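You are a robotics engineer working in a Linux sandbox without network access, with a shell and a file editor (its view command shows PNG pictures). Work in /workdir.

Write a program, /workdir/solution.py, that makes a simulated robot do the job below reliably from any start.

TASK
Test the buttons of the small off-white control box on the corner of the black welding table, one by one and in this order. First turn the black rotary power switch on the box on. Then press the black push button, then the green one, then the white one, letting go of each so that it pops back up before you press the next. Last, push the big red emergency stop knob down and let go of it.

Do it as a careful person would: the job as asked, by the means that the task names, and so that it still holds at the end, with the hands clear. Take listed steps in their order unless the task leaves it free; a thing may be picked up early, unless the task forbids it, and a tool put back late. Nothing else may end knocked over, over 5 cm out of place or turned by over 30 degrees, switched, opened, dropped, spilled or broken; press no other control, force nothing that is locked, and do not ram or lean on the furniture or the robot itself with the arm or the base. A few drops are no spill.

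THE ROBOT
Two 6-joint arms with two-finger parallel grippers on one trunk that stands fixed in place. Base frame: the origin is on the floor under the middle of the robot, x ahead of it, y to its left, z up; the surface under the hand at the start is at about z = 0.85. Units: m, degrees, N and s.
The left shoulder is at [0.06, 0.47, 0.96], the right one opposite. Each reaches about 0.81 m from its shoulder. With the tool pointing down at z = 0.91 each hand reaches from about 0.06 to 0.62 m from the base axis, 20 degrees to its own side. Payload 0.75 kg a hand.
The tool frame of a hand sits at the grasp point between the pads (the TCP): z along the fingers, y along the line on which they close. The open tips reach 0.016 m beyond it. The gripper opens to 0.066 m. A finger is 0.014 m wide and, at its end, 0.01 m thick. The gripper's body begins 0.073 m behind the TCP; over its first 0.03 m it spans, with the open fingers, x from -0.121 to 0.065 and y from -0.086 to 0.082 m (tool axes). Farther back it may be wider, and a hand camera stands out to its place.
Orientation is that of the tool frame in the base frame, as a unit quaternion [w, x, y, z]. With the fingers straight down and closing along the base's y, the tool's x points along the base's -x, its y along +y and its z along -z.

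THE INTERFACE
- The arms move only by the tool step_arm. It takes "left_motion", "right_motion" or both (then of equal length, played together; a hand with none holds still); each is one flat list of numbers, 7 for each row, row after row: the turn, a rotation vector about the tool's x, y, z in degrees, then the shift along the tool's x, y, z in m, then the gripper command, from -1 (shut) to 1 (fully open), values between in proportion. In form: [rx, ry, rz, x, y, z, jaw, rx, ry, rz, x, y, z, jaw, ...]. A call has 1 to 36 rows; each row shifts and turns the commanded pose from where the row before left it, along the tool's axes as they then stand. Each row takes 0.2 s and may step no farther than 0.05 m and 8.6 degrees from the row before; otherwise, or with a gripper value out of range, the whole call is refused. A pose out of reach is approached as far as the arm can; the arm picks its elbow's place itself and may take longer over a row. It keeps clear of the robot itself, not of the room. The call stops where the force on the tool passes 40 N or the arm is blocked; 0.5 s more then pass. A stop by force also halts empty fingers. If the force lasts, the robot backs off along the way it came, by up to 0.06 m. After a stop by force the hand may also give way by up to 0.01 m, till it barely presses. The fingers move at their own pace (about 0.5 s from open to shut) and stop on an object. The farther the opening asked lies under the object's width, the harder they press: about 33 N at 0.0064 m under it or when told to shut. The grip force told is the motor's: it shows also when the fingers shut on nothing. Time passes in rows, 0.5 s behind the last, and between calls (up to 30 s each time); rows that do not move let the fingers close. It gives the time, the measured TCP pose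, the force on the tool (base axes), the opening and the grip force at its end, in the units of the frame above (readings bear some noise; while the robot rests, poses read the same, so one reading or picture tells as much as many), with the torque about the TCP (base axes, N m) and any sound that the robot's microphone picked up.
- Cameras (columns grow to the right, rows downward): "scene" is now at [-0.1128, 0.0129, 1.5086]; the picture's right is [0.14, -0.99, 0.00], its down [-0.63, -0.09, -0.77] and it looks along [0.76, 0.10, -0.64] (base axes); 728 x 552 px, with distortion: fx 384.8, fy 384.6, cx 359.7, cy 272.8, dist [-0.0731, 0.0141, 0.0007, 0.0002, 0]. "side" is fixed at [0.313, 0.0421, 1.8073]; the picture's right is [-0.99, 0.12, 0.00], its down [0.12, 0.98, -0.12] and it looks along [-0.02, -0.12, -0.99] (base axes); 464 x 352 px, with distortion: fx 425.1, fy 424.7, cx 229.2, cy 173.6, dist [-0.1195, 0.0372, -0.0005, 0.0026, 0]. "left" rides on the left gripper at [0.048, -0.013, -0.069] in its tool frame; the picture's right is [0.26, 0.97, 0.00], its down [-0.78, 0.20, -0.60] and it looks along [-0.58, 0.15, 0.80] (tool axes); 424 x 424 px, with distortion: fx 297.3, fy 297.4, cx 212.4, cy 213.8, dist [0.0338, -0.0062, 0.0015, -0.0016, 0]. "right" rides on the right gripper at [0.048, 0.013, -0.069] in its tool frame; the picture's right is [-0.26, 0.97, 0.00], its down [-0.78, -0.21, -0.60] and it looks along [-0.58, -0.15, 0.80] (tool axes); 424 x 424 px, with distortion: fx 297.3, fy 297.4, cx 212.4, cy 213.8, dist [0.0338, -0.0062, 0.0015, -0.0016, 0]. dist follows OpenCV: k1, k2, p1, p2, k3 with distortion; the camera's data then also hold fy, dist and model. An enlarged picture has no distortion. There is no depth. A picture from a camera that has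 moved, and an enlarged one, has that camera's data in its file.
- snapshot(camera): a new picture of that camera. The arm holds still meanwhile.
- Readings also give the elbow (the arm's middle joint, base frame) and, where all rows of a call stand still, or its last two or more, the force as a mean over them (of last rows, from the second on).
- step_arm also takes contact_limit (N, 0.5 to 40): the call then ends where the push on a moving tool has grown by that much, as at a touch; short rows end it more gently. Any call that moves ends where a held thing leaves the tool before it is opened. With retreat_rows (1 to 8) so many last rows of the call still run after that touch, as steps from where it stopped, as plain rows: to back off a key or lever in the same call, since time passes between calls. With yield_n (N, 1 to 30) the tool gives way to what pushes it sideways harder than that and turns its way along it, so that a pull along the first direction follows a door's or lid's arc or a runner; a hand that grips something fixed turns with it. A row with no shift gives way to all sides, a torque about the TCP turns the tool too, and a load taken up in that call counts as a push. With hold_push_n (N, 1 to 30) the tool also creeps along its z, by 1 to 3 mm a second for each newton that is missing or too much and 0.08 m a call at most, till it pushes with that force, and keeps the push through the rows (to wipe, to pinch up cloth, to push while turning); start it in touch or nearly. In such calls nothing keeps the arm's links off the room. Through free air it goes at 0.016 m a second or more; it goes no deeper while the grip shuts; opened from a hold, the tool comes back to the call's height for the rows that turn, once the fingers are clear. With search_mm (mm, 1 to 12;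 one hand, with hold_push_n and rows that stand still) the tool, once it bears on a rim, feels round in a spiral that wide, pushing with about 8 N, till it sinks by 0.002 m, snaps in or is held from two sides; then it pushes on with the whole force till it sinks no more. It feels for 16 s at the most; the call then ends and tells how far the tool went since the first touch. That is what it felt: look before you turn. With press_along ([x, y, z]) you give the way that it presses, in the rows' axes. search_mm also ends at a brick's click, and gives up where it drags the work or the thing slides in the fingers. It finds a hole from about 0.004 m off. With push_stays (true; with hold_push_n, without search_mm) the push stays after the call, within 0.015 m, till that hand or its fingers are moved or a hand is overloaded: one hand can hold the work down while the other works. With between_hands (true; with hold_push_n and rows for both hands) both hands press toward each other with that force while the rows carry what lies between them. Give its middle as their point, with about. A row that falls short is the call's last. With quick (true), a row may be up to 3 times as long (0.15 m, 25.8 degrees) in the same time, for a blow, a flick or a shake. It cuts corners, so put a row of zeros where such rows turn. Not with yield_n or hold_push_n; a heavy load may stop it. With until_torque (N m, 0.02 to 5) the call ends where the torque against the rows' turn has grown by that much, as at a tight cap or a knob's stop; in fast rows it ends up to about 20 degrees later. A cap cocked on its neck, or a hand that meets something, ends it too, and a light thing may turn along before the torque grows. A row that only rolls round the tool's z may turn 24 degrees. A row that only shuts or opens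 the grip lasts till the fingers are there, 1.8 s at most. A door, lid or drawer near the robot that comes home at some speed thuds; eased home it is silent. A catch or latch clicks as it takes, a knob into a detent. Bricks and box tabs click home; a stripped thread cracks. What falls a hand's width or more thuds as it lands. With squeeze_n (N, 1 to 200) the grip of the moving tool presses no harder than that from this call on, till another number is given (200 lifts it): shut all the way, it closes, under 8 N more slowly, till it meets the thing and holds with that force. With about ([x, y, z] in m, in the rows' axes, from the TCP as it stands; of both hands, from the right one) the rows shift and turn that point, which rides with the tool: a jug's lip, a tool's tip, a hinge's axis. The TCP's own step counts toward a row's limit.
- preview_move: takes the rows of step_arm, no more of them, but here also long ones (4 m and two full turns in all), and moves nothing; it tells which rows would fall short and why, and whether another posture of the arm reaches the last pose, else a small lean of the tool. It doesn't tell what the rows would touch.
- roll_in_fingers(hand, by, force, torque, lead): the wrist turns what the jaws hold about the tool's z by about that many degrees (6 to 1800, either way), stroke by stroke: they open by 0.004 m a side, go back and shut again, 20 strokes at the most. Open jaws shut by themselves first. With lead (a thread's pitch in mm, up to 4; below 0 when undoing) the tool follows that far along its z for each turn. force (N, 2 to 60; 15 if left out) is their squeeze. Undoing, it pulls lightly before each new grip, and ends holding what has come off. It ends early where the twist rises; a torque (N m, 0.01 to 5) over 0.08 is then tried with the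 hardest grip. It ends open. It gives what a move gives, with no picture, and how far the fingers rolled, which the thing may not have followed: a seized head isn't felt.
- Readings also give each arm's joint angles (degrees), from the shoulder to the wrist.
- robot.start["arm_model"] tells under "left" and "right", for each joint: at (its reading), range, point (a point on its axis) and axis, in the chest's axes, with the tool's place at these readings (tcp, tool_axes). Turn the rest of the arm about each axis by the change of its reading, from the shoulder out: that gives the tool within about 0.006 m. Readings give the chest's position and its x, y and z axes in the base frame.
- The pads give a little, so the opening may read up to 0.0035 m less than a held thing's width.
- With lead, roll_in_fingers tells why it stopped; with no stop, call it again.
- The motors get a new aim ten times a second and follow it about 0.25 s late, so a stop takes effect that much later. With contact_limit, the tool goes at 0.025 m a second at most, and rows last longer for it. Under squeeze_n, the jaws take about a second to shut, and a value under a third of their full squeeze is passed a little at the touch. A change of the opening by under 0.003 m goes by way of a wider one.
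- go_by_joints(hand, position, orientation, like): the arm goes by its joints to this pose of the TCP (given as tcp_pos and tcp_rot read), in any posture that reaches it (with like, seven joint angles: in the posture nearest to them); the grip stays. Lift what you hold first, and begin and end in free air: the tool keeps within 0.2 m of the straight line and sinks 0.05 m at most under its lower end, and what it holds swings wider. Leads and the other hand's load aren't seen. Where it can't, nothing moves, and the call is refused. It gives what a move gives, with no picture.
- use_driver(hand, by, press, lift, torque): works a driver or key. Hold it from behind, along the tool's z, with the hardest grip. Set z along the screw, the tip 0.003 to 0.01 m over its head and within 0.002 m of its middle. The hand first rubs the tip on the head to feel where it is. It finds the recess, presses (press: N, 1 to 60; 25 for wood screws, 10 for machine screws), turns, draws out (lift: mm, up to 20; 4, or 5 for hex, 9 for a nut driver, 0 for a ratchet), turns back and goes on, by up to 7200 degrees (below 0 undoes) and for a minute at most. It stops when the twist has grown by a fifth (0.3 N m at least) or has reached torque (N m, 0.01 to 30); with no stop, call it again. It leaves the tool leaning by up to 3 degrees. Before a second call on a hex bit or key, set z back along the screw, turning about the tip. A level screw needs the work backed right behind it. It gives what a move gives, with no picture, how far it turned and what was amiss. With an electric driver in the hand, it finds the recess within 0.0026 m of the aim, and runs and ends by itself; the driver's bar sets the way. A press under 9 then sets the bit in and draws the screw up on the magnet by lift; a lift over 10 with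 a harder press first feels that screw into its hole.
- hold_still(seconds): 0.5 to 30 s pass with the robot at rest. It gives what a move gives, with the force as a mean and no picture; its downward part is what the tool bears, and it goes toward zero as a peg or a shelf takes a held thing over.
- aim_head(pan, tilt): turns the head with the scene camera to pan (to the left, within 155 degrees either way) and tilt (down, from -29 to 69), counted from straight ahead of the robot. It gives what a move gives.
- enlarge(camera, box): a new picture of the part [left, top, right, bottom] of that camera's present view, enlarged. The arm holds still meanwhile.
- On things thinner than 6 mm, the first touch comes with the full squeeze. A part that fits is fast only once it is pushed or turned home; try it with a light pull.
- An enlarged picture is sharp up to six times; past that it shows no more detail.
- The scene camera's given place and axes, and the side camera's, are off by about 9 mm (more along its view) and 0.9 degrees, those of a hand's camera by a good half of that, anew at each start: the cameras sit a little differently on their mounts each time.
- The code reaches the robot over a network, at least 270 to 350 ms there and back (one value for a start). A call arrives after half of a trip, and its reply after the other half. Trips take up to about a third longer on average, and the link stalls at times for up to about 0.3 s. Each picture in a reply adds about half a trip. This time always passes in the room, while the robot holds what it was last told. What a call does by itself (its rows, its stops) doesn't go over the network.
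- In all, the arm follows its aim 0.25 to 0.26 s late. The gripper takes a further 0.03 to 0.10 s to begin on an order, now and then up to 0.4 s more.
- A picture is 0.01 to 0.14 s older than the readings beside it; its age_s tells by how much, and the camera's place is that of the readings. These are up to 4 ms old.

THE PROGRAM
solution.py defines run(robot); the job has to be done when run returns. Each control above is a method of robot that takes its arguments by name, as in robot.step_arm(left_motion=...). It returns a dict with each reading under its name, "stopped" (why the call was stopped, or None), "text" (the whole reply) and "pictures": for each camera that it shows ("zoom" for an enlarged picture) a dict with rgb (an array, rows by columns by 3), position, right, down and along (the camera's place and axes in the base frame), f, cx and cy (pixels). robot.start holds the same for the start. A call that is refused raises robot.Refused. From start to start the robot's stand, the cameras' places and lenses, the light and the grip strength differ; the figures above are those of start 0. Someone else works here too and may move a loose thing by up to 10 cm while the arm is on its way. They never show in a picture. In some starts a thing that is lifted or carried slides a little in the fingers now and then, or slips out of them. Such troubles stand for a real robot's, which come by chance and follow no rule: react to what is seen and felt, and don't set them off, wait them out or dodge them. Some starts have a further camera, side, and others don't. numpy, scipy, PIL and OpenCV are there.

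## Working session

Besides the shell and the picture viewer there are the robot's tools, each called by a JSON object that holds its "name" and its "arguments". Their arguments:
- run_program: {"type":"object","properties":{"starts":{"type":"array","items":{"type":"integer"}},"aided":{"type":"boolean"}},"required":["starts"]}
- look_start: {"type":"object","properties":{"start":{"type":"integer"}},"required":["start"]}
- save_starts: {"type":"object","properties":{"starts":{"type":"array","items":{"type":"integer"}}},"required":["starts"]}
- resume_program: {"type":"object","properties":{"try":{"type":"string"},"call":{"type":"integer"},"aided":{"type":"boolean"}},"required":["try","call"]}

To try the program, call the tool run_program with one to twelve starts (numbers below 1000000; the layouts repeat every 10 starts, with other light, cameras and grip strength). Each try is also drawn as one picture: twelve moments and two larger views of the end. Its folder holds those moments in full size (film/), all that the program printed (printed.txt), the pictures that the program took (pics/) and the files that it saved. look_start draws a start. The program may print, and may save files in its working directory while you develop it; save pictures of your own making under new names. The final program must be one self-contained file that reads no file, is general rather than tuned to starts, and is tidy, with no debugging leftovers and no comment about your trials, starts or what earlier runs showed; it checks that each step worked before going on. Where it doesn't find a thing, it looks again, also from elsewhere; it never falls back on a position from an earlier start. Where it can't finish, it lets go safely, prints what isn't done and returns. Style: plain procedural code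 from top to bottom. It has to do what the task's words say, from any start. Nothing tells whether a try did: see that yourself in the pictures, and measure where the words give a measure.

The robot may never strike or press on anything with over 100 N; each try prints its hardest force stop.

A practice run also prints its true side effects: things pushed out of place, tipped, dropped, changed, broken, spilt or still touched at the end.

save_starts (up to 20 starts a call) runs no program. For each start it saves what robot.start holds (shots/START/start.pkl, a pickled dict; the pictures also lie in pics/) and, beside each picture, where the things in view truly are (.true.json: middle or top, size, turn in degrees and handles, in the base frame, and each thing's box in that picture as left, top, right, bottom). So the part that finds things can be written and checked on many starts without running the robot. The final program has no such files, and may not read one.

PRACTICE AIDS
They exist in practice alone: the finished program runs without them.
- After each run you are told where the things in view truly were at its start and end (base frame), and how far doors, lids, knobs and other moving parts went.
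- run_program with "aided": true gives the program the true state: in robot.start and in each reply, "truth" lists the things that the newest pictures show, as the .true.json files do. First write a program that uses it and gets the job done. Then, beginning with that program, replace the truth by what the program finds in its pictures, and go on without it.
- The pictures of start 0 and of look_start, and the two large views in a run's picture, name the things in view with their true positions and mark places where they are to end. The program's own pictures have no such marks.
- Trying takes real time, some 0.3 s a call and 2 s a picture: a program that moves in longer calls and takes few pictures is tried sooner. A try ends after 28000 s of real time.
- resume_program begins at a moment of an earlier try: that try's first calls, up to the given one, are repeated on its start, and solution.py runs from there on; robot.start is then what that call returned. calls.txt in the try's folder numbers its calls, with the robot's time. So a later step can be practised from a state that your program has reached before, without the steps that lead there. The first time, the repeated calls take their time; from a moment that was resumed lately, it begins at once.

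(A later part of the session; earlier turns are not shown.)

View /workdir/pics/m0.png

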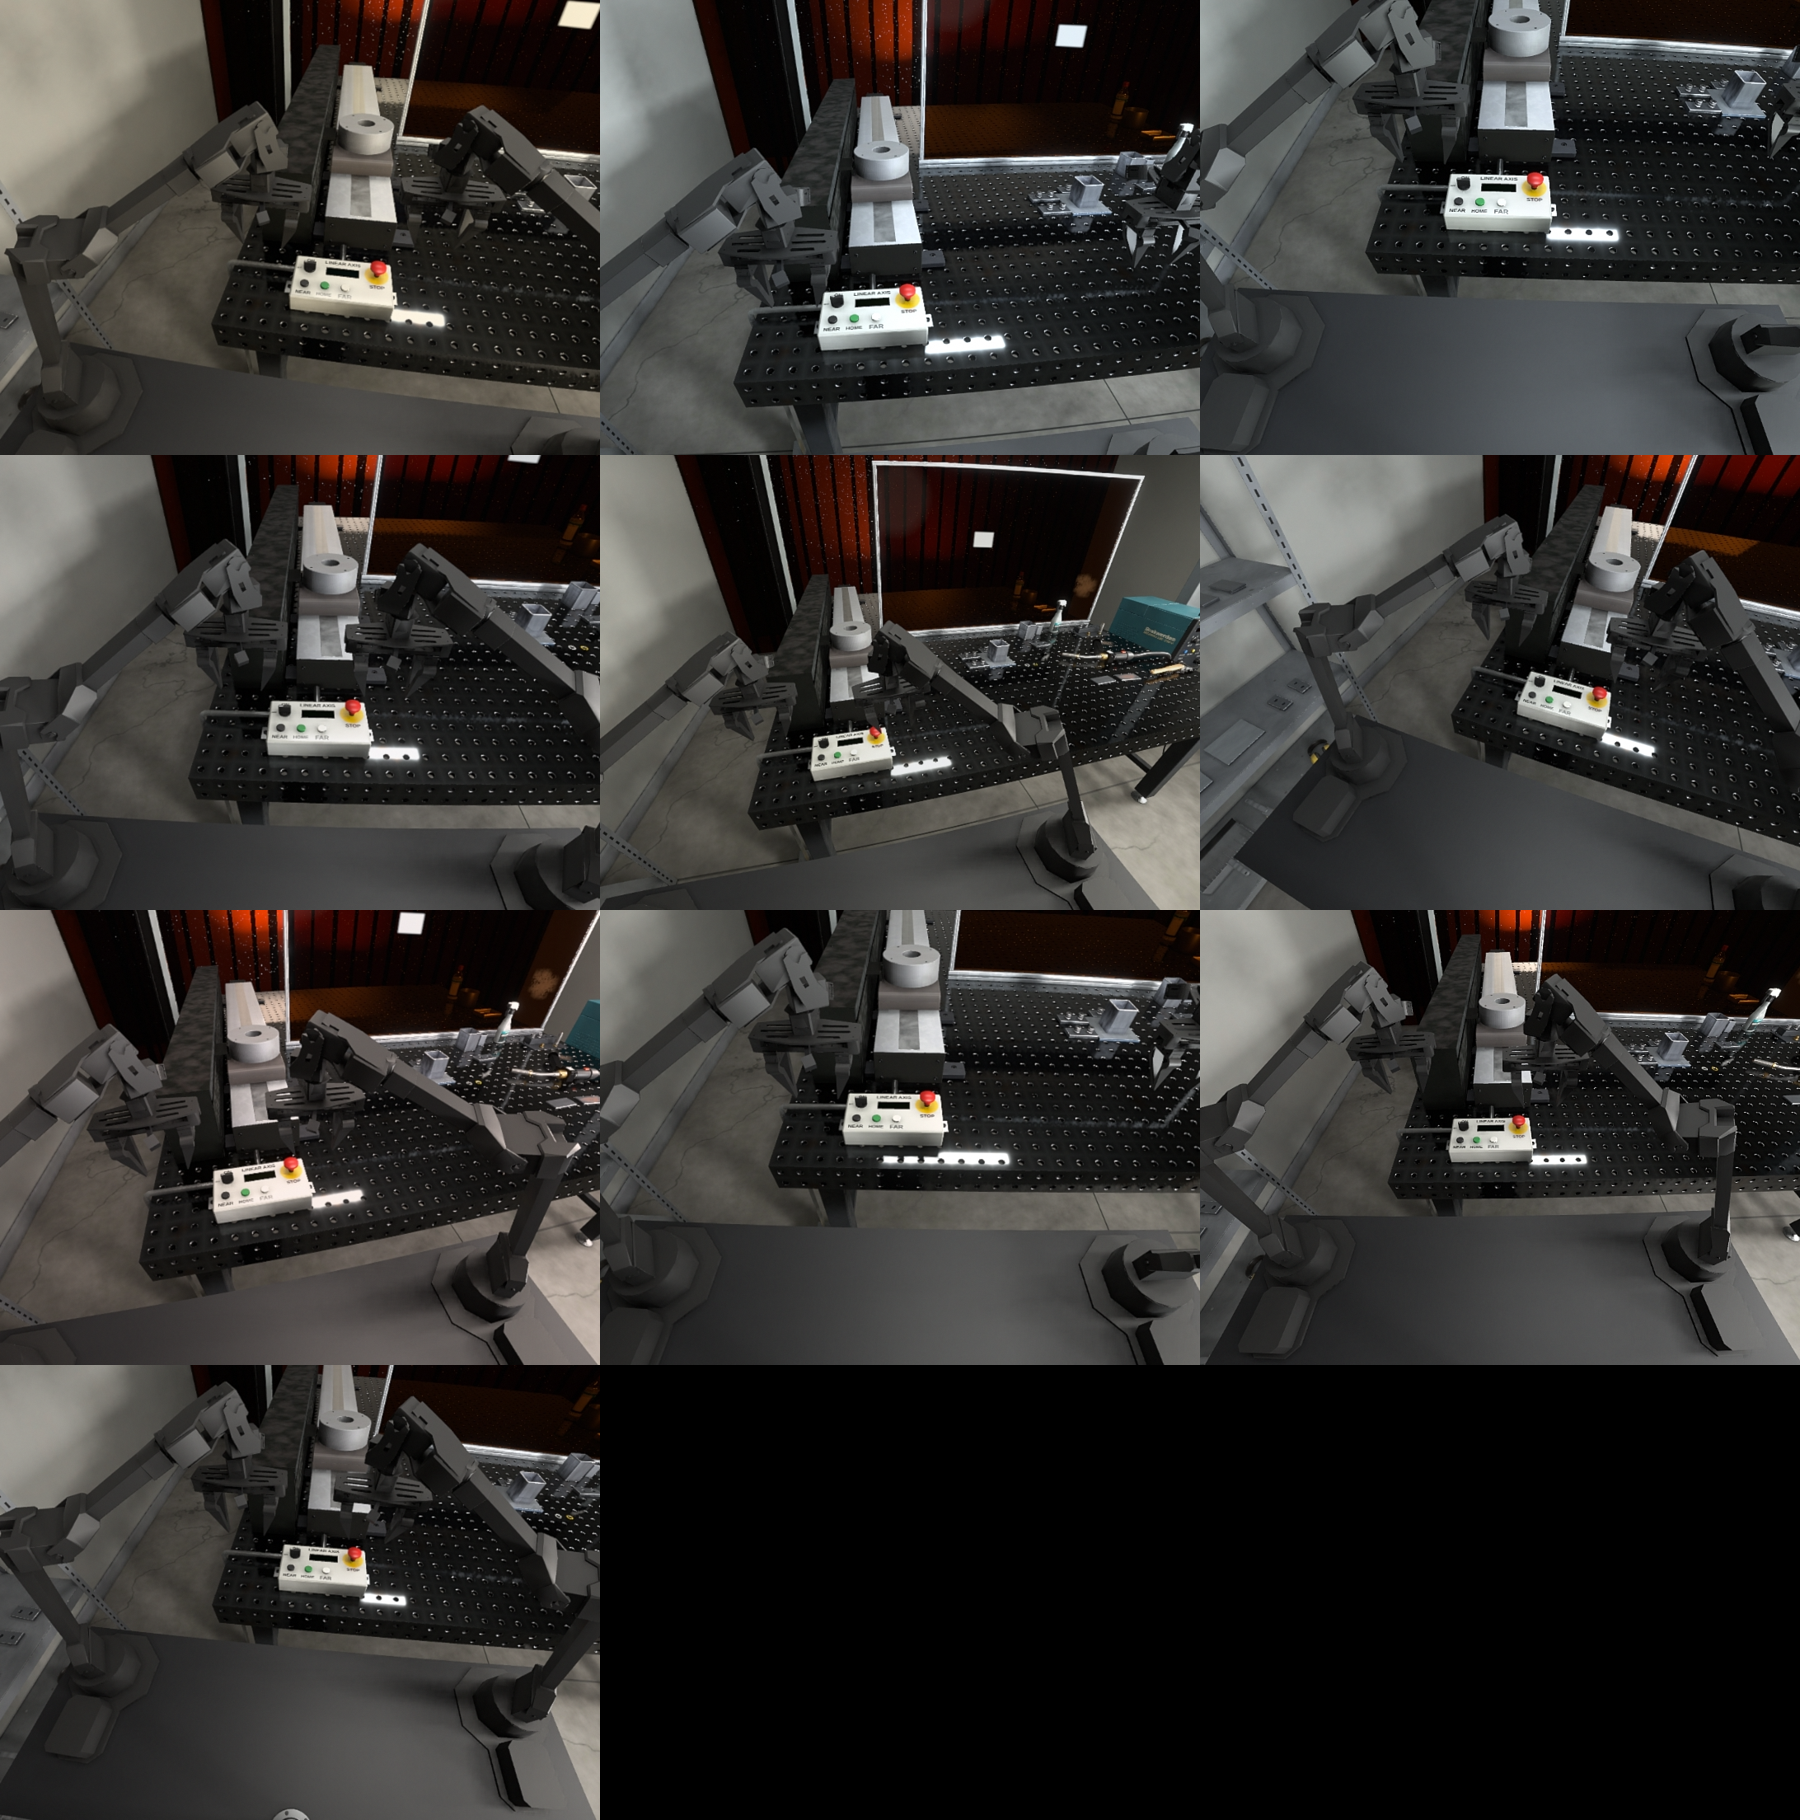

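```bash
cd /workdir; cat > solution.py <<'EOF'
import numpy as np
def run(robot):
    s = robot.start
    print([k for k in s])
    print(s.get('truth'))
    r = robot.enlarge(camera='scene', box=[340, 285, 490, 400])
    print(r['text']); print({k: v for k, v in r['pictures']['zoom'].items() if k != 'rgb'}, r['pictures']['zoom']['rgb'].shape)
    r = robot.enlarge(camera='side', box=[115, 125, 255, 275])
    print(r['text']); print({k: v for k, v in r['pictures']['zoom'].items() if k != 'rgb'}, r['pictures']['zoom']['rgb'].shape)
    r = robot.enlarge(camera='left', box=[60, 120, 170, 230])
    print(r['text']); print({k: v for k, v in r['pictures']['zoom'].items() if k != 'rgb'}, r['pictures']['zoom']['rgb'].shape)
    r = robot.step_arm(left_motion=[0,0,0,0,0,0,-1]*4)
    print(r['text']); print(list(r['pictures']), list(r))
    r = robot.snapshot(camera='left')
    print(r['text']); print(list(r['pictures']), list(r))
EOF
```

```text
(no output)
```

{"name": "run_program", "arguments": {"starts": [0], "aided": true}}

```text
start 0: the program ran to its end; ended at 4 s after 5 calls; force stops 0; side effects: none; picture: runs/002_start0/film.png
truly, at the start (base frame, m): axis power switch middle [0.44, 0.055, 0.915], turned to 0.0 degrees (shut 0.0, open 90.0); axis near button middle [0.385, 0.062, 0.91], slid to -0.0 (shut 0.0, open 0.004); axis home button middle [0.385, 0.012, 0.91], slid to -0.0 (shut 0.0, open 0.004); axis far button middle [0.385, -0.038, 0.91], slid to -0.0 (shut 0.0, open 0.004); emergency stop knob middle [0.44, -0.117, 0.932], slid to 0.0 (shut 0.0, open 0.007)
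truly, at the end (base frame, m): axis power switch middle [0.44, 0.055, 0.915], turned to 0.0 degrees (shut 0.0, open 90.0); axis near button middle [0.385, 0.062, 0.91], slid to -0.0 (shut 0.0, open 0.004); axis home button middle [0.385, 0.012, 0.91], slid to -0.0 (shut 0.0, open 0.004); axis far button middle [0.385, -0.038, 0.91], slid to -0.0 (shut 0.0, open 0.004); emergency stop knob middle [0.44, -0.117, 0.932], slid to 0.0 (shut 0.0, open 0.007)
truly, parts that move: axis power switch turns from 0 (shut) to 90 (open) degrees: 0 at the start, 0 to 0 on the way, 0 at the end; axis near button slides from 0 (shut) to 4 (open) mm: -0 at the start, -0 to -0 on the way, -0 at the end; axis home button slides from 0 (shut) to 4 (open) mm: -0 at the start, -0 to -0 on the way, -0 at the end; axis far button slides from 0 (shut) to 4 (open) mm: -0 at the start, -0 to -0 on the way, -0 at the end; emergency stop knob slides from 0 (shut) to 7 (open) mm: 0 at the start, 0 to 0 on the way, 0 at the end
04]}, {'name': 'emergency stop knob', 'centre': [0.44, -0.117, 0.932], 'handles': [[0.44, -0.117, 0.935]], 'moves': 'slides', 'axis': [0.0, 0.0, -1.0], 'now': 0.0, 'shut_open': [0.0, 0.007]}]
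4.69 times; it has an f, cx and cy of its own
{'position': array([-0.1128,  0.0128,  1.5086]), 'right': array([ 0.1355, -0.9908,  0.    ]), 'down': array([-0.6326, -0.0865, -0.7696]), 'along': array([ 0.7625,  0.1043, -0.6385]), 'f': 1805.6, 'cx': 100.0, 'cy': -57.4, 'age_s': 0.095} (549, 728, 3)
2.32 times; it has an f, cx and cy of its own
{'position': array([0.313 , 0.0421, 1.8073]), 'right': array([-0.9926,  0.1215,  0.    ]), 'down': array([ 0.1206,  0.9849, -0.1243]), 'along': array([-0.0151, -0.1234, -0.9922]), 'f': 988.0, 'cx': 336.9, 'cy': 114.3, 'age_s': 0.091} (354, 464, 3)
3.87 times; it has an f, cx and cy of its own
{'position': array([0.2186, 0.1044, 1.2298]), 'right': array([-0.2557,  0.9667,  0.0115]), 'down': array([0.7794, 0.1992, 0.5941]), 'along': array([ 0.572 ,  0.1608, -0.8043]), 'f': 1149.1, 'cx': 584.9, 'cy': 361.4, 'age_s': 0.088} (424, 424, 3)
t: 3.6
left_tcp_pos: [0.2654, 0.1181, 1.1606]
left_tcp_rot: [-0.003, 0.0, 1.0, 0.006]
left_contact_force: [0.3, -0.9, 0.7]
left_mean force: [-0.22, 1.12, -0.85]
left_ft_torque: [-0.01, 0.1, -0.07]
left_width: 0.0
left_gripper_force: 26.2
left_joint angles: [59.7, 15.7, 0.0, 49.1, 0.0, 116.0, 59.7]
left_elbow: [0.131, 0.3476, 1.2329]
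right_tcp_pos: [0.3094, -0.1732, 1.161]
right_tcp_rot: [-0.002, 0.0, 1.0, -0.005]
right_contact_force: [-0.5, -3.1, -1.6]
right_mean force: [-0.73, -1.98, -2.22]
right_ft_torque: [0.13, 0.02, 0.04]
right_width: 0.066
right_gripper_force: 0.0
right_joint angles: [50.1, 10.7, 0.0, 56.4, -0.2, 113.6, 49.9]
right_elbow: [0.1339, -0.3847, 1.2455]
left joints allow a turn about the tool's z of: [230.0, -110.0]
chest position: [0.0001, -0.0001, 0.9597]
chest axes: [[1.0, 0.0, 0.0], [0.0, 1.0, 0.0], [0.0, 0.0, 1.0]]
head pan, tilt: [7.8, 39.7]
[] ['stopped', 'text', 't', 'left_tcp_pos', 'left_tcp_rot', 'left_contact_force', 'left_mean force', 'left_ft_torque', 'left_width', 'left_gripper_force', 'left_joint angles', 'left_elbow', 'right_tcp_pos', 'right_tcp_rot', 'right_contact_force', 'right_mean force', 'right_ft_torque', 'right_width', 'right_gripper_force', 'right_joint angles', 'right_elbow', "left joints allow a turn about the tool's z of", 'chest position', 'chest axes', 'head pan, tilt', 'truth', 'pictures']
taken
['left'] ['stopped', 'text', 'taken', 'truth', 'pictures']
```

```bash
cd /workdir; ls -R runs/002_start0; cat runs/002_start0/calls.txt; python3 -c "
from PIL import Image
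import glob
fs=sorted(glob.glob('runs/002_start0/pics/*.png')); print(fs)
ims=[Image.open(f) for f in fs if not '000_' in f]
W=sum(i.width for i in ims); H=max(i.height for i in ims)
m=Image.new('RGB',(W,H)); x=0
for i in ims: m.paste(i,(x,0)); x+=i.width
m.save('pics/a.png')"
```

```text
runs/002_start0:
calls.txt
film
film.png
pics
printed.txt
solution.py

runs/002_start0/film:
00_0s.png
01_0s.png
02_0s.png
03_0s.png
04_0s.png
05_0s.png
06_4s.png
07_4s.png
08_4s.png
09_4s.png
10_4s.png
11_4s.png

runs/002_start0/pics:
000_left.json
000_left.png
000_right.json
000_right.png
000_scene.json
000_scene.png
000_side.json
000_side.png
001_zoom.json
001_zoom.png
002_zoom.json
002_zoom.png
003_zoom.json
003_zoom.png
005_left.json
005_left.png
1 0.2 s enlarge
2 0.8 s enlarge
3 1.2 s enlarge
4 3.6 s step_arm
5 4.0 s snapshot
['runs/002_start0/pics/000_left.png', 'runs/002_start0/pics/000_right.png', 'runs/002_start0/pics/000_scene.png', 'runs/002_start0/pics/000_side.png', 'runs/002_start0/pics/001_zoom.png', 'runs/002_start0/pics/002_zoom.png', 'runs/002_start0/pics/003_zoom.png', 'runs/002_start0/pics/005_left.png']
```

View /workdir/pics/a.png

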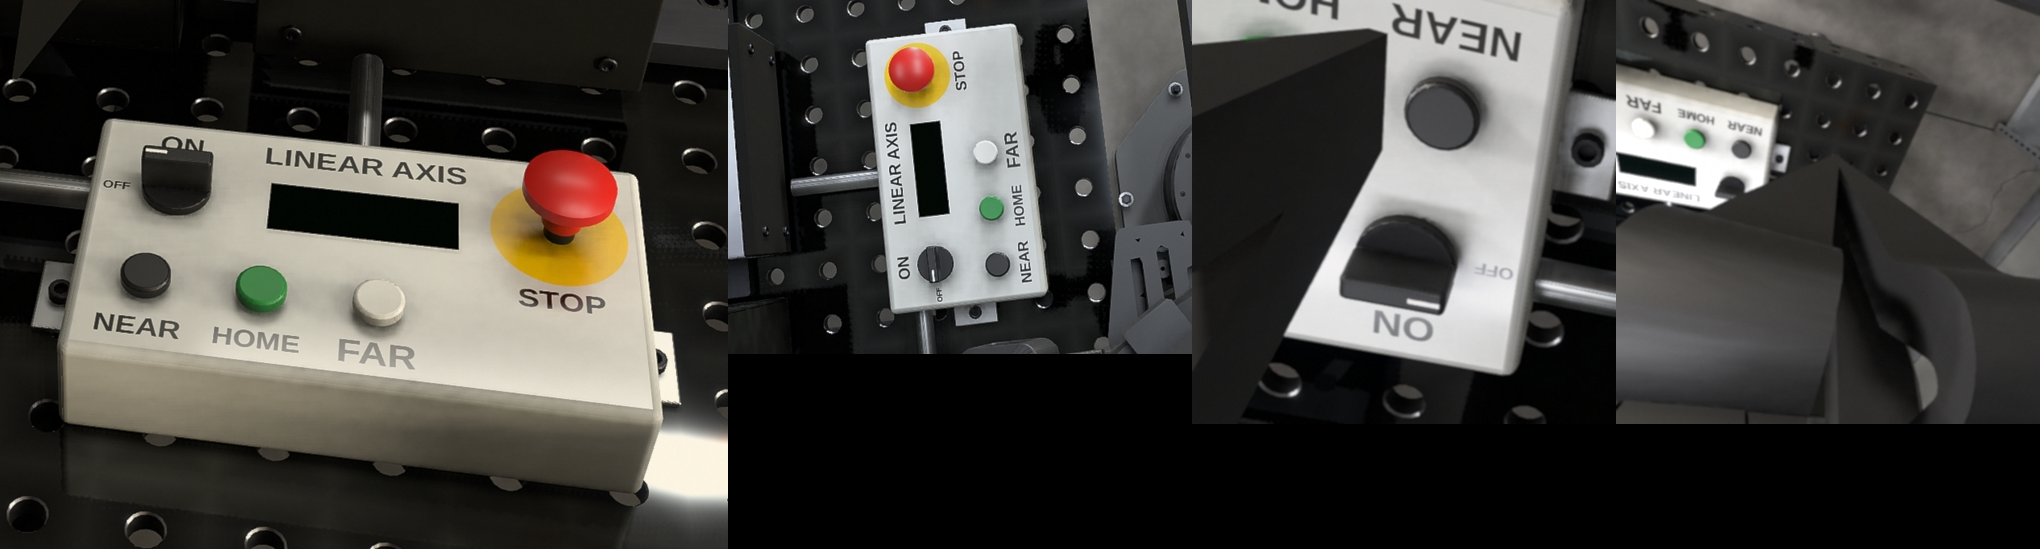

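```bash
cd /workdir; python3 -c "
from PIL import Image
a=Image.open('shots/2/pics/000_scene.png').crop((200,0,500,300)).resize((900,900),Image.LANCZOS).point(lambda v:255*(v/255)**0.6)
b=Image.open('shots/2/pics/000_side.png'); print(b.size)
b=b.resize((b.width*2,b.height*2),Image.LANCZOS).point(lambda v:255*(v/255)**0.6)
m=Image.new('RGB',(900+b.width,900)); m.paste(a,(0,0)); m.paste(b,(900,0)); m.save('pics/a.png')"; cat shots/2/pics/000_side.json; cat shots/2/pics/000_scene.json
```

```text
(464, 352)
{"position": [0.4008, -0.1045, 1.9026], "right": [0.7745, 0.6326, 0.0], "down": [0.6196, -0.7586, -0.2014], "along": [-0.1274, 0.156, -0.9795], "f": 425.1, "cx": 229.2, "cy": 173.6, "fy": 424.7, "dist": [-0.1195, 0.0372, -0.0005, 0.0026, 0], "model": "radial", "age_s": 0.077}{"position": [-0.1241, 0.0025, 1.4894], "right": [0.0306, -0.9995, 0.0], "down": [-0.7877, -0.0241, -0.6156], "along": [0.6153, 0.0188, -0.7881], "f": 405.5, "cx": 359.7, "cy": 272.8, "fy": 405.3, "dist": [-0.0731, 0.0141, 0.0007, 0.0002, 0], "model": "radial", "age_s": 0.032}
```

View /workdir/pics/a.png

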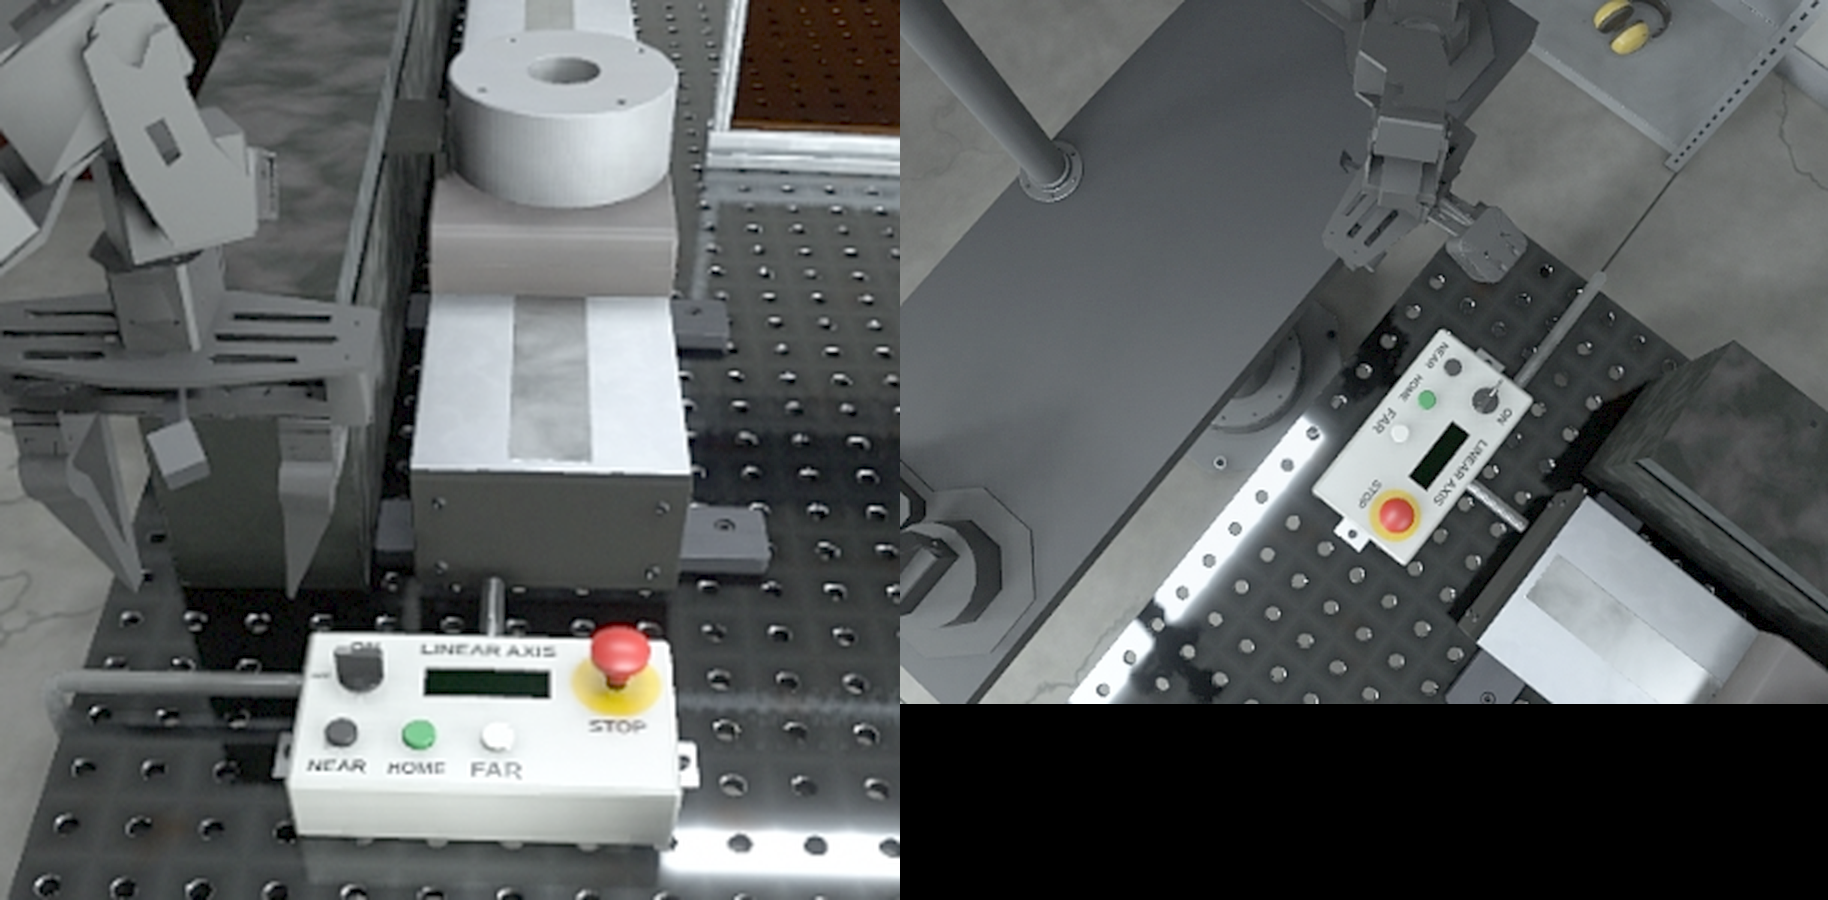

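```bash
cd /workdir; mkdir -p dev; cat > dev/geo.py <<'EOF'
import numpy as np, cv2, json
def load(p): 
    d=json.load(open(p)); return d
def ray(c,uv):
    K=np.array([[c['f'],0,c['cx']],[0,c.get('fy',c['f']),c['cy']],[0,0,1]])
    n=cv2.undistortPoints(np.array([[uv]],float),K,np.array(c.get('dist',[0]*5),float))[0,0]
    d=n[0]*np.array(c['right'])+n[1]*np.array(c['down'])+np.array(c['along'])
    return np.array(c['position']),d/np.linalg.norm(d)
def tri(rs):
    A=sum(np.eye(3)-np.outer(d,d) for o,d in rs); b=sum((np.eye(3)-np.outer(d,d))@o for o,d in rs)
    return np.linalg.solve(A,b)
def onz(c,uv,z):
    o,d=ray(c,uv); return o+d*(z-o[2])/d[2]
EOF
python3 -c "
import sys; sys.path.insert(0,'dev')
from geo import *
np.set_printoptions(precision=4,suppress=True)
sc=load('shots/2/pics/000_scene.json'); sd=load('shots/2/pics/000_side.json')
S=lambda x,y:(200+x/3,y/3); D=lambda x,y:((x-900)/2,y/2)
print('green',tri([ray(sc,S(419,732)),ray(sd,D(1427,399))]), 'true .385 .062 .914')
print('box bl',tri([ray(sc,S(311,633)),ray(sd,D(1533,399))]))
print('box br',tri([ray(sc,S(670,641)),ray(sd,D(1404,565))]))
print('box fl',tri([ray(sc,S(289,785)),ray(sd,D(1445,328))]))
print('box fr',tri([ray(sc,S(678,793)),ray(sd,D(1312,490))]))
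print('axis l',tri([ray(sc,S(413,468)),ray(sd,D(1588,498))]))
print('axis r',tri([ray(sc,S(691,475)),ray(sd,D(1478,637))]))
print('duct bottom r',onz(sc,S(368,590),0.85), onz(sc,S(183,586),0.85))
for z in (0.95,1.0,1.05,1.1): print(z,onz(sd,D(1733,341),z),onz(sd,D(1620,455),z))
"
```

```text
green [0.3745 0.0535 0.9351] true .385 .062 .914
box bl [0.47   0.1326 0.9257]
box br [ 0.4719 -0.1086  0.9235]
box fl [0.3382 0.1323 0.9258]
box fr [ 0.3387 -0.1069  0.9251]
axis l [0.5778 0.0697 0.9815]
axis r [ 0.5739 -0.1202  0.9835]
duct bottom r [0.5999 0.1119 0.85  ] [0.6012 0.259  0.85  ]
0.95 [0.6111 0.3296 0.95  ] [0.5837 0.1374 0.95  ]
1.0 [0.6001 0.3069 1.    ] [0.5741 0.1247 1.    ]
1.05 [0.589  0.2841 1.05  ] [0.5645 0.112  1.05  ]
1.1 [0.578  0.2613 1.1   ] [0.5549 0.0993 1.1   ]
```

```bash
cd /workdir; cat > dev/lib0.py <<'EOF'
import numpy as np, pickle
from scipy.spatial.transform import Rotation as Rot
np.set_printoptions(precision=4, suppress=True, linewidth=200)
DOWN = np.diag([-1., 1., -1.])
def rotz(a): return Rot.from_euler('z', a, degrees=True).as_matrix()
def pose(r, h):
    q = r[h + '_tcp_rot']
    return np.array(r[h + '_tcp_pos']), Rot.from_quat([q[1], q[2], q[3], q[0]]).as_matrix()
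cmd = {}
def rows_to(h, p, R, jaw, step=0.03, turn=8.0):
    p0, R0 = cmd[h]
    rv = Rot.from_matrix(R0.T @ R).as_rotvec()
    n = int(max(1, np.ceil(np.linalg.norm(p - p0) / step), np.ceil(np.degrees(np.linalg.norm(rv)) / turn)))
    rows = []
    for i in range(n):
        Ri = R0 @ Rot.from_rotvec(rv * i / n).as_matrix()
        rows += list(np.degrees(rv) / n) + list(Ri.T @ (p - p0) / n) + [jaw]
    return [float(v) for v in rows]
def move(robot, h, p, R, jaw, step=0.03, turn=8.0, still=0, tag='', **kw):
    p = np.array(p, float)
    rows = rows_to(h, p, R, jaw, step, turn) + [0, 0, 0, 0, 0, 0, jaw] * still
    r = robot.step_arm(**{h + '_motion': rows}, **kw)
    cmd[h] = (p, R)
    pm, Rm = pose(r, h)
    print(tag, 't', r['t'], 'cmd', p, 'err mm', (1000 * (pm - p)).round(1), 'rot err', np.degrees(Rot.from_matrix(Rm @ R.T).as_rotvec()).round(1), 'F', r[h + '_contact_force'], 'T', r[h + '_ft_torque'], 'w', r[h + '_width'], 'stop', r['stopped'], [(k, v) for k, v in r.items() if 'sound' in k or 'heard' in k or 'note' in k])
    return r
def truth(r):
    return {t['name']: t for t in r['truth']}
def tilted(h, p, tilt, yaw=0):
    sh = np.array([0.06, 0.47 if h == 'left' else -0.47])
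    d = p[:2] - sh; d /= np.linalg.norm(d)
    ax = np.array([d[1], -d[0], 0])
    return Rot.from_rotvec(ax * np.radians(tilt)).as_matrix() @ rotz(yaw) @ DOWN
EOF
cat > dev/e1.py <<'EOF'
def run(robot):
    s = robot.start
    for h in ('left', 'right'): cmd[h] = pose(s, h)
    T = truth(s)
    sw = np.array(T['axis power switch']['centre'])
    h = 'left'
    r = move(robot, h, sw + [-0.06, 0, 0.12], DOWN, 1, tag='a')
    print(r['text'])
    robot.snapshot(camera=h)
    for i in range(3):
        r = move(robot, h, cmd[h][0], DOWN, 1, tag='same')
    for i in range(4):
        r = move(robot, h, cmd[h][0] + [0, 0, -0.003], DOWN, 1, tag='z-3')
    for i in range(4):
        r = move(robot, h, cmd[h][0] + [0, 0, 0.003], DOWN, 1, tag='z+3')
    for i in range(4):
        r = move(robot, h, cmd[h][0] + [0.003, 0, 0.0], DOWN, 1, tag='x+3')
    for i in range(4):
        r = move(robot, h, cmd[h][0] + [-0.003, 0, 0.0], DOWN, 1, tag='x-3')
    for i in range(4):
        r = move(robot, h, cmd[h][0] + [0, 0.003, 0.0], DOWN, 1, tag='y+3')
    r = move(robot, h, sw + [-0.04, 0, 0.08], rotz(-90) @ DOWN, 1, tag='b')
    robot.snapshot(camera=h)
    r = move(robot, h, sw + [0, 0, 0.06], rotz(-90) @ DOWN, 0, still=3, tag='c')
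    print(r['text'])
    robot.snapshot(camera=h)
    robot.snapshot(camera='scene')
    r = move(robot, h, sw + [0, 0, 0.06], rotz(-180) @ DOWN, 0, still=3, tag='d')
    print(r['text'])
    robot.snapshot(camera=h)
    robot.snapshot(camera='scene')
    r = move(robot, h, sw + [-0.055, 0, 0.06], rotz(-90) @ DOWN, -1, still=3, tag='e')
    robot.snapshot(camera=h)
    r = move(robot, h, sw + [-0.055, 0, 0.06], rotz(0) @ DOWN, -1, still=3, tag='e')
    robot.snapshot(camera=h)
    r = move(robot, h, sw + [-0.02, 0, 0.06], rotz(90) @ DOWN, 0, still=3, tag='e')
    robot.snapshot(camera=h)
EOF
cat dev/lib0.py dev/e1.py > solution.py
cat > dev/mont.py <<'EOF'
import sys, glob
from PIL import Image, ImageDraw
def mont(fs, out, cols=4, h=424):
    ims=[Image.open(f).convert('RGB') for f in fs]
    ims=[i.resize((int(i.width*h/i.height),h)) for i in ims]
    for i,f in zip(ims,fs): ImageDraw.Draw(i).text((3,3),'/'.join(f.split('/')[-3:]),fill=(0,255,255))
    rows=[ims[i:i+cols] for i in range(0,len(ims),cols)]
    m=Image.new('RGB',(max(sum(i.width for i in r) for r in rows),h*len(rows)))
    for k,r in enumerate(rows):
        x=0
        for i in r: m.paste(i,(x,k*h)); x+=i.width
    m.save(out)
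if __name__=='__main__':
    mont([f for f in sys.argv[3:] if '/000_' not in f], 'pics/a.png', int(sys.argv[1]), int(sys.argv[2]))
EOF
```

```text
(no output)
```

{"name": "run_program", "arguments": {"starts": [0], "aided": true}}

```text
start 0: the program ran to its end; ended at 52 s after 39 calls; force stops 0; side effects: none; picture: runs/003_start0/film.png
truly, at the start (base frame, m): axis power switch middle [0.44, 0.055, 0.915], turned to 0.0 degrees (shut 0.0, open 90.0); axis near button middle [0.385, 0.062, 0.91], slid to -0.0 (shut 0.0, open 0.004); axis home button middle [0.385, 0.012, 0.91], slid to -0.0 (shut 0.0, open 0.004); axis far button middle [0.385, -0.038, 0.91], slid to -0.0 (shut 0.0, open 0.004); emergency stop knob middle [0.44, -0.117, 0.932], slid to 0.0 (shut 0.0, open 0.007)
truly, at the end (base frame, m): axis power switch middle [0.44, 0.055, 0.915], turned to 0.0 degrees (shut 0.0, open 90.0); axis near button middle [0.385, 0.062, 0.91], slid to -0.0 (shut 0.0, open 0.004); axis home button middle [0.385, 0.012, 0.91], slid to -0.0 (shut 0.0, open 0.004); axis far button middle [0.385, -0.038, 0.91], slid to -0.0 (shut 0.0, open 0.004); emergency stop knob middle [0.44, -0.117, 0.932], slid to 0.0 (shut 0.0, open 0.007)
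truly, parts that move: axis power switch turns from 0 (shut) to 90 (open) degrees: 0 at the start, 0 to 0 on the way, 0 at the end; axis near button slides from 0 (shut) to 4 (open) mm: -0 at the start, -0 to -0 on the way, -0 at the end; axis home button slides from 0 (shut) to 4 (open) mm: -0 at the start, -0 to -0 on the way, -0 at the end; axis far button slides from 0 (shut) to 4 (open) mm: -0 at the start, -0 to -0 on the way, -0 at the end; emergency stop knob slides from 0 (shut) to 7 (open) mm: 0 at the start, 0 to 0 on the way, 0 at the end
1 cmd [0.44  0.055 0.975] err mm [-2.7 -0.1  2.9] rot err [-0.1  0.2 -0. ] F [-18.2, 18.8, -7.1] T [-0.31, -0.22, 0.01] w 0.0333 stop None []
t: 33.1
left_tcp_pos: [0.4373, 0.0549, 0.9779]
left_tcp_rot: [-0.001, 0.707, 0.707, -0.002]
left_contact_force: [-18.2, 18.8, -7.1]
left_mean force: [-17.22, 18.47, -6.6]
left_ft_torque: [-0.31, -0.22, 0.01]
left_width: 0.0333
left_gripper_force: 0.0
left_joint angles: [47.7, 51.1, 0.0, 24.4, 0.2, 104.6, -42.3]
left_elbow: [0.2386, 0.2708, 1.1017]
right_tcp_pos: [0.31, -0.1731, 1.1618]
right_tcp_rot: [-0.004, 0.0, 1.0, -0.004]
right_contact_force: [3.1, 2.4, 4.3]
right_mean force: [1.2, 1.43, 2.12]
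right_ft_torque: [-0.18, 0.07, -0.02]
right_width: 0.066
right_gripper_force: 0.2
right_joint angles: [49.9, 10.7, 0.0, 56.2, 0.1, 113.7, 49.9]
right_elbow: [0.1356, -0.382, 1.2452]
left joints allow a turn about the tool's z of: [130.0, -210.0]
chest position: [0.0001, -0.0001, 0.9597]
chest axes: [[1.0, 0.0, 0.0], [0.0, 1.0, 0.0], [0.0, 0.0, 1.0]]
head pan, tilt: [7.8, 39.7]
d t 38.2 cmd [0.44  0.055 0.975] err mm [ 0.9 -1.2  2.9] rot err [-0.2 -0.1  0.2] F [-14.8, 15.8, -5.2] T [-0.38, -0.19, 0.05] w 0.0333 stop None []
t: 38.2
left_tcp_pos: [0.4409, 0.0538, 0.9779]
left_tcp_rot: [0.002, 1.0, 0.002, 0.001]
left_contact_force: [-14.8, 15.8, -5.2]
left_mean force: [-12.52, 13.27, -3.95]
left_ft_torque: [-0.38, -0.19, 0.05]
left_width: 0.0333
left_gripper_force: 0.1
left_joint angles: [47.6, 53.2, 0.0, 20.1, 0.0, 106.4, -132.3]
left_elbow: [0.2477, 0.2661, 1.0922]
right_tcp_pos: [0.3099, -0.173, 1.1614]
right_tcp_rot: [-0.004, 0.0, 1.0, -0.004]
right_contact_force: [1.5, 2.1, 2.2]
right_mean force: [1.79, 1.66, 3.13]
right_ft_torque: [-0.16, 0.07, 0.0]
right_width: 0.066
right_gripper_force: 0.0
right_joint angles: [49.9, 10.7, 0.0, 56.3, 0.1, 113.7, 49.9]
right_elbow: [0.1356, -0.382, 1.2452]
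left joints allow a turn about the tool's z of: [40.0, -300.0]
chest position: [0.0001, -0.0001, 0.9597]
chest axes: [[1.0, 0.0, 0.0], [0.0, 1.0, 0.0], [0.0, 0.0, 1.0]]
head pan, tilt: [7.8, 39.7]
e t 43.0 cmd [0.385 0.055 0.975] err mm [  2.8   0.6 -15.1] rot err [ 1.5  1.2 -0. ] F [18.3, -22.9, 4.0] T [0.26, 0.28, -0.02] w 0.0 stop None []
e t 47.4 cmd [0.385 0.055 0.975] err mm [  1.7   1.  -14.8] rot err [ 1.5  1.1 -0.2] F [12.6, -15.4, 0.7] T [0.18, 0.09, -0.04] w 0.0 stop None []
e t 51.8 cmd [0.42  0.055 0.975] err mm [-1.1 -0.4  4. ] rot err [-0.1  0.1 -0.2] F [-18.0, 21.1, -7.8] T [-0.33, -0.17, -0.07] w 0.0329 stop None []
```

```bash
cd /workdir; grep -E "cmd" runs/003_start0/printed.txt | cut -c1-190; python3 dev/mont.py 4 424 runs/003_start0/pics/*.png
```

```text
a t 2.1 cmd [0.38  0.055 1.035] err mm [-2.9  1.8  3.4] rot err [0.2 0.3 0.2] F [-15.5, 19.5, -9.9] T [0.24, 0.1, 0.09] w 0.0657 stop None []
same t 3.7 cmd [0.38  0.055 1.035] err mm [-1.9  1.2  3.6] rot err [0.  0.3 0.3] F [-14.5, 18.2, -8.8] T [0.21, 0.02, 0.06] w 0.0657 stop None []
same t 4.8 cmd [0.38  0.055 1.035] err mm [-1.7  1.1  3.7] rot err [0.  0.2 0.3] F [-13.6, 17.2, -7.8] T [0.19, -0.01, 0.07] w 0.0657 stop None []
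same t 5.9 cmd [0.38  0.055 1.035] err mm [-1.6  1.   3.7] rot err [0.  0.2 0.3] F [-13.1, 16.1, -6.3] T [0.17, 0.02, 0.06] w 0.0657 stop None []
z-3 t 7.0 cmd [0.38  0.055 1.032] err mm [-0.7  0.   4.3] rot err [-0.2  0.1  0.3] F [5.5, -6.9, 7.5] T [0.34, 0.17, 0.05] w 0.0657 stop None []
z-3 t 8.3 cmd [0.38  0.055 1.029] err mm [-0.6 -0.2 -3.4] rot err [0.5 0.6 0.2] F [12.0, -15.7, 8.6] T [0.35, 0.22, 0.01] w 0.0657 stop None []
z-3 t 9.4 cmd [0.38  0.055 1.026] err mm [-0.2 -0.7 -8.1] rot err [0.7 0.8 0. ] F [15.2, -19.4, 8.0] T [0.2, 0.31, 0.0] w 0.0657 stop None []
z-3 t 10.5 cmd [0.38  0.055 1.023] err mm [ -0.1  -1.  -11.8] rot err [ 1.   1.  -0.1] F [17.5, -22.8, 8.8] T [0.24, 0.29, -0.02] w 0.0657 stop None []
z+3 t 11.5 cmd [0.38  0.055 1.026] err mm [-0.1 -0.7 -9.6] rot err [ 0.8  0.8 -0.2] F [-6.8, 8.7, -8.6] T [-0.35, -0.16, 0.0] w 0.0657 stop None []
z+3 t 12.6 cmd [0.38  0.055 1.029] err mm [-0.3 -0.4 -7.4] rot err [ 0.5  0.6 -0.2] F [-9.9, 11.1, -9.6] T [-0.38, -0.17, 0.03] w 0.0657 stop None []
z+3 t 13.7 cmd [0.38  0.055 1.032] err mm [-0.2 -0.4  0.5] rot err [-0.1  0.1 -0.2] F [-14.5, 19.2, -10.0] T [-0.34, -0.2, 0.0] w 0.0657 stop None []
z+3 t 14.7 cmd [0.38  0.055 1.035] err mm [-0.5 -0.1  1.5] rot err [-0.2  0.  -0.2] F [-16.0, 20.4, -11.3] T [-0.31, -0.2, 0.02] w 0.0657 stop None []
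x+3 t 15.8 cmd [0.383 0.055 1.035] err mm [-2.4 -0.6  2.9] rot err [-0.3  0.  -0.2] F [-17.0, 21.8, -12.4] T [-0.35, -0.17, 0.02] w 0.0657 stop None []
x+3 t 16.9 cmd [0.386 0.055 1.035] err mm [-1.7 -0.8  2.5] rot err [-0.3  0.  -0.2] F [-17.2, 20.2, -11.1] T [-0.32, -0.19, 0.03] w 0.0657 stop None []
x+3 t 17.9 cmd [0.389 0.055 1.035] err mm [-2.4 -0.1  2.5] rot err [-0.3 -0.1 -0.2] F [-18.5, 21.2, -12.1] T [-0.33, -0.22, -0.01] w 0.0657 stop None []
x+3 t 19.0 cmd [0.392 0.055 1.035] err mm [-1.5 -0.6  2.2] rot err [-0.3  0.  -0.2] F [-16.8, 21.0, -10.0] T [-0.33, -0.16, 0.05] w 0.0657 stop None []
x-3 t 20.0 cmd [0.389 0.055 1.035] err mm [ 1.5 -0.2 -0.1] rot err [ 0.   0.2 -0.2] F [8.8, -9.7, 7.0] T [0.25, 0.25, -0.01] w 0.0657 stop None []
x-3 t 21.1 cmd [0.386 0.055 1.035] err mm [  2.8  -0.7 -12.4] rot err [ 1.1  1.1 -0.2] F [19.6, -23.3, 8.7] T [0.28, 0.27, -0.01] w 0.0657 stop None []
x-3 t 22.1 cmd [0.383 0.055 1.035] err mm [  3.  -1. -14.] rot err [ 1.3  1.3 -0.2] F [21.0, -25.5, 9.0] T [0.23, 0.3, -0.02] w 0.0657 stop None []
x-3 t 23.2 cmd [0.38  0.055 1.035] err mm [  2.9  -0.5 -13.9] rot err [ 1.1  1.1 -0.2] F [20.3, -24.7, 9.9] T [0.29, 0.32, -0.04] w 0.0657 stop None []
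y+3 t 24.2 cmd [0.38  0.058 1.035] err mm [  1.2  -1.9 -14.3] rot err [ 1.3  1.1 -0.2] F [20.3, -25.4, 8.7] T [0.28, 0.28, -0.02] w 0.0657 stop None []
y+3 t 25.2 cmd [0.38  0.061 1.035] err mm [  0.   -2.5 -14.5] rot err [ 1.1  1.1 -0.2] F [19.0, -25.2, 8.5] T [0.29, 0.25, 0.03] w 0.0657 stop None []
y+3 t 26.4 cmd [0.38  0.064 1.035] err mm [  0.2  -2.1 -14.5] rot err [ 1.1  1.1 -0.2] F [18.5, -24.4, 8.5] T [0.23, 0.27, 0.0] w 0.0657 stop None []
y+3 t 27.4 cmd [0.38  0.067 1.035] err mm [  0.   -2.5 -14.1] rot err [ 1.1  1.1 -0.2] F [18.8, -23.9, 8.1] T [0.28, 0.25, 0.03] w 0.0657 stop None []
b t 30.8 cmd [0.4   0.055 0.995] err mm [-1.6  0.   4. ] rot err [-0.1  0.1  0.2] F [0.4, -1.4, 4.1] T [0.33, 0.16, 0.08] w 0.0657 stop None []
c t 33.1 cmd [0.44  0.055 0.975] err mm [-2.7 -0.1  2.9] rot err [-0.1  0.2 -0. ] F [-18.2, 18.8, -7.1] T [-0.31, -0.22, 0.01] w 0.0333 stop None []
d t 38.2 cmd [0.44  0.055 0.975] err mm [ 0.9 -1.2  2.9] rot err [-0.2 -0.1  0.2] F [-14.8, 15.8, -5.2] T [-0.38, -0.19, 0.05] w 0.0333 stop None []
e t 43.0 cmd [0.385 0.055 0.975] err mm [  2.8   0.6 -15.1] rot err [ 1.5  1.2 -0. ] F [18.3, -22.9, 4.0] T [0.26, 0.28, -0.02] w 0.0 stop None []
e t 47.4 cmd [0.385 0.055 0.975] err mm [  1.7   1.  -14.8] rot err [ 1.5  1.1 -0.2] F [12.6, -15.4, 0.7] T [0.18, 0.09, -0.04] w 0.0 stop None []
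e t 51.8 cmd [0.42  0.055 0.975] err mm [-1.1 -0.4  4. ] rot err [-0.1  0.1 -0.2] F [-18.0, 21.1, -7.8] T [-0.33, -0.17, -0.07] w 0.0329 stop None []
```

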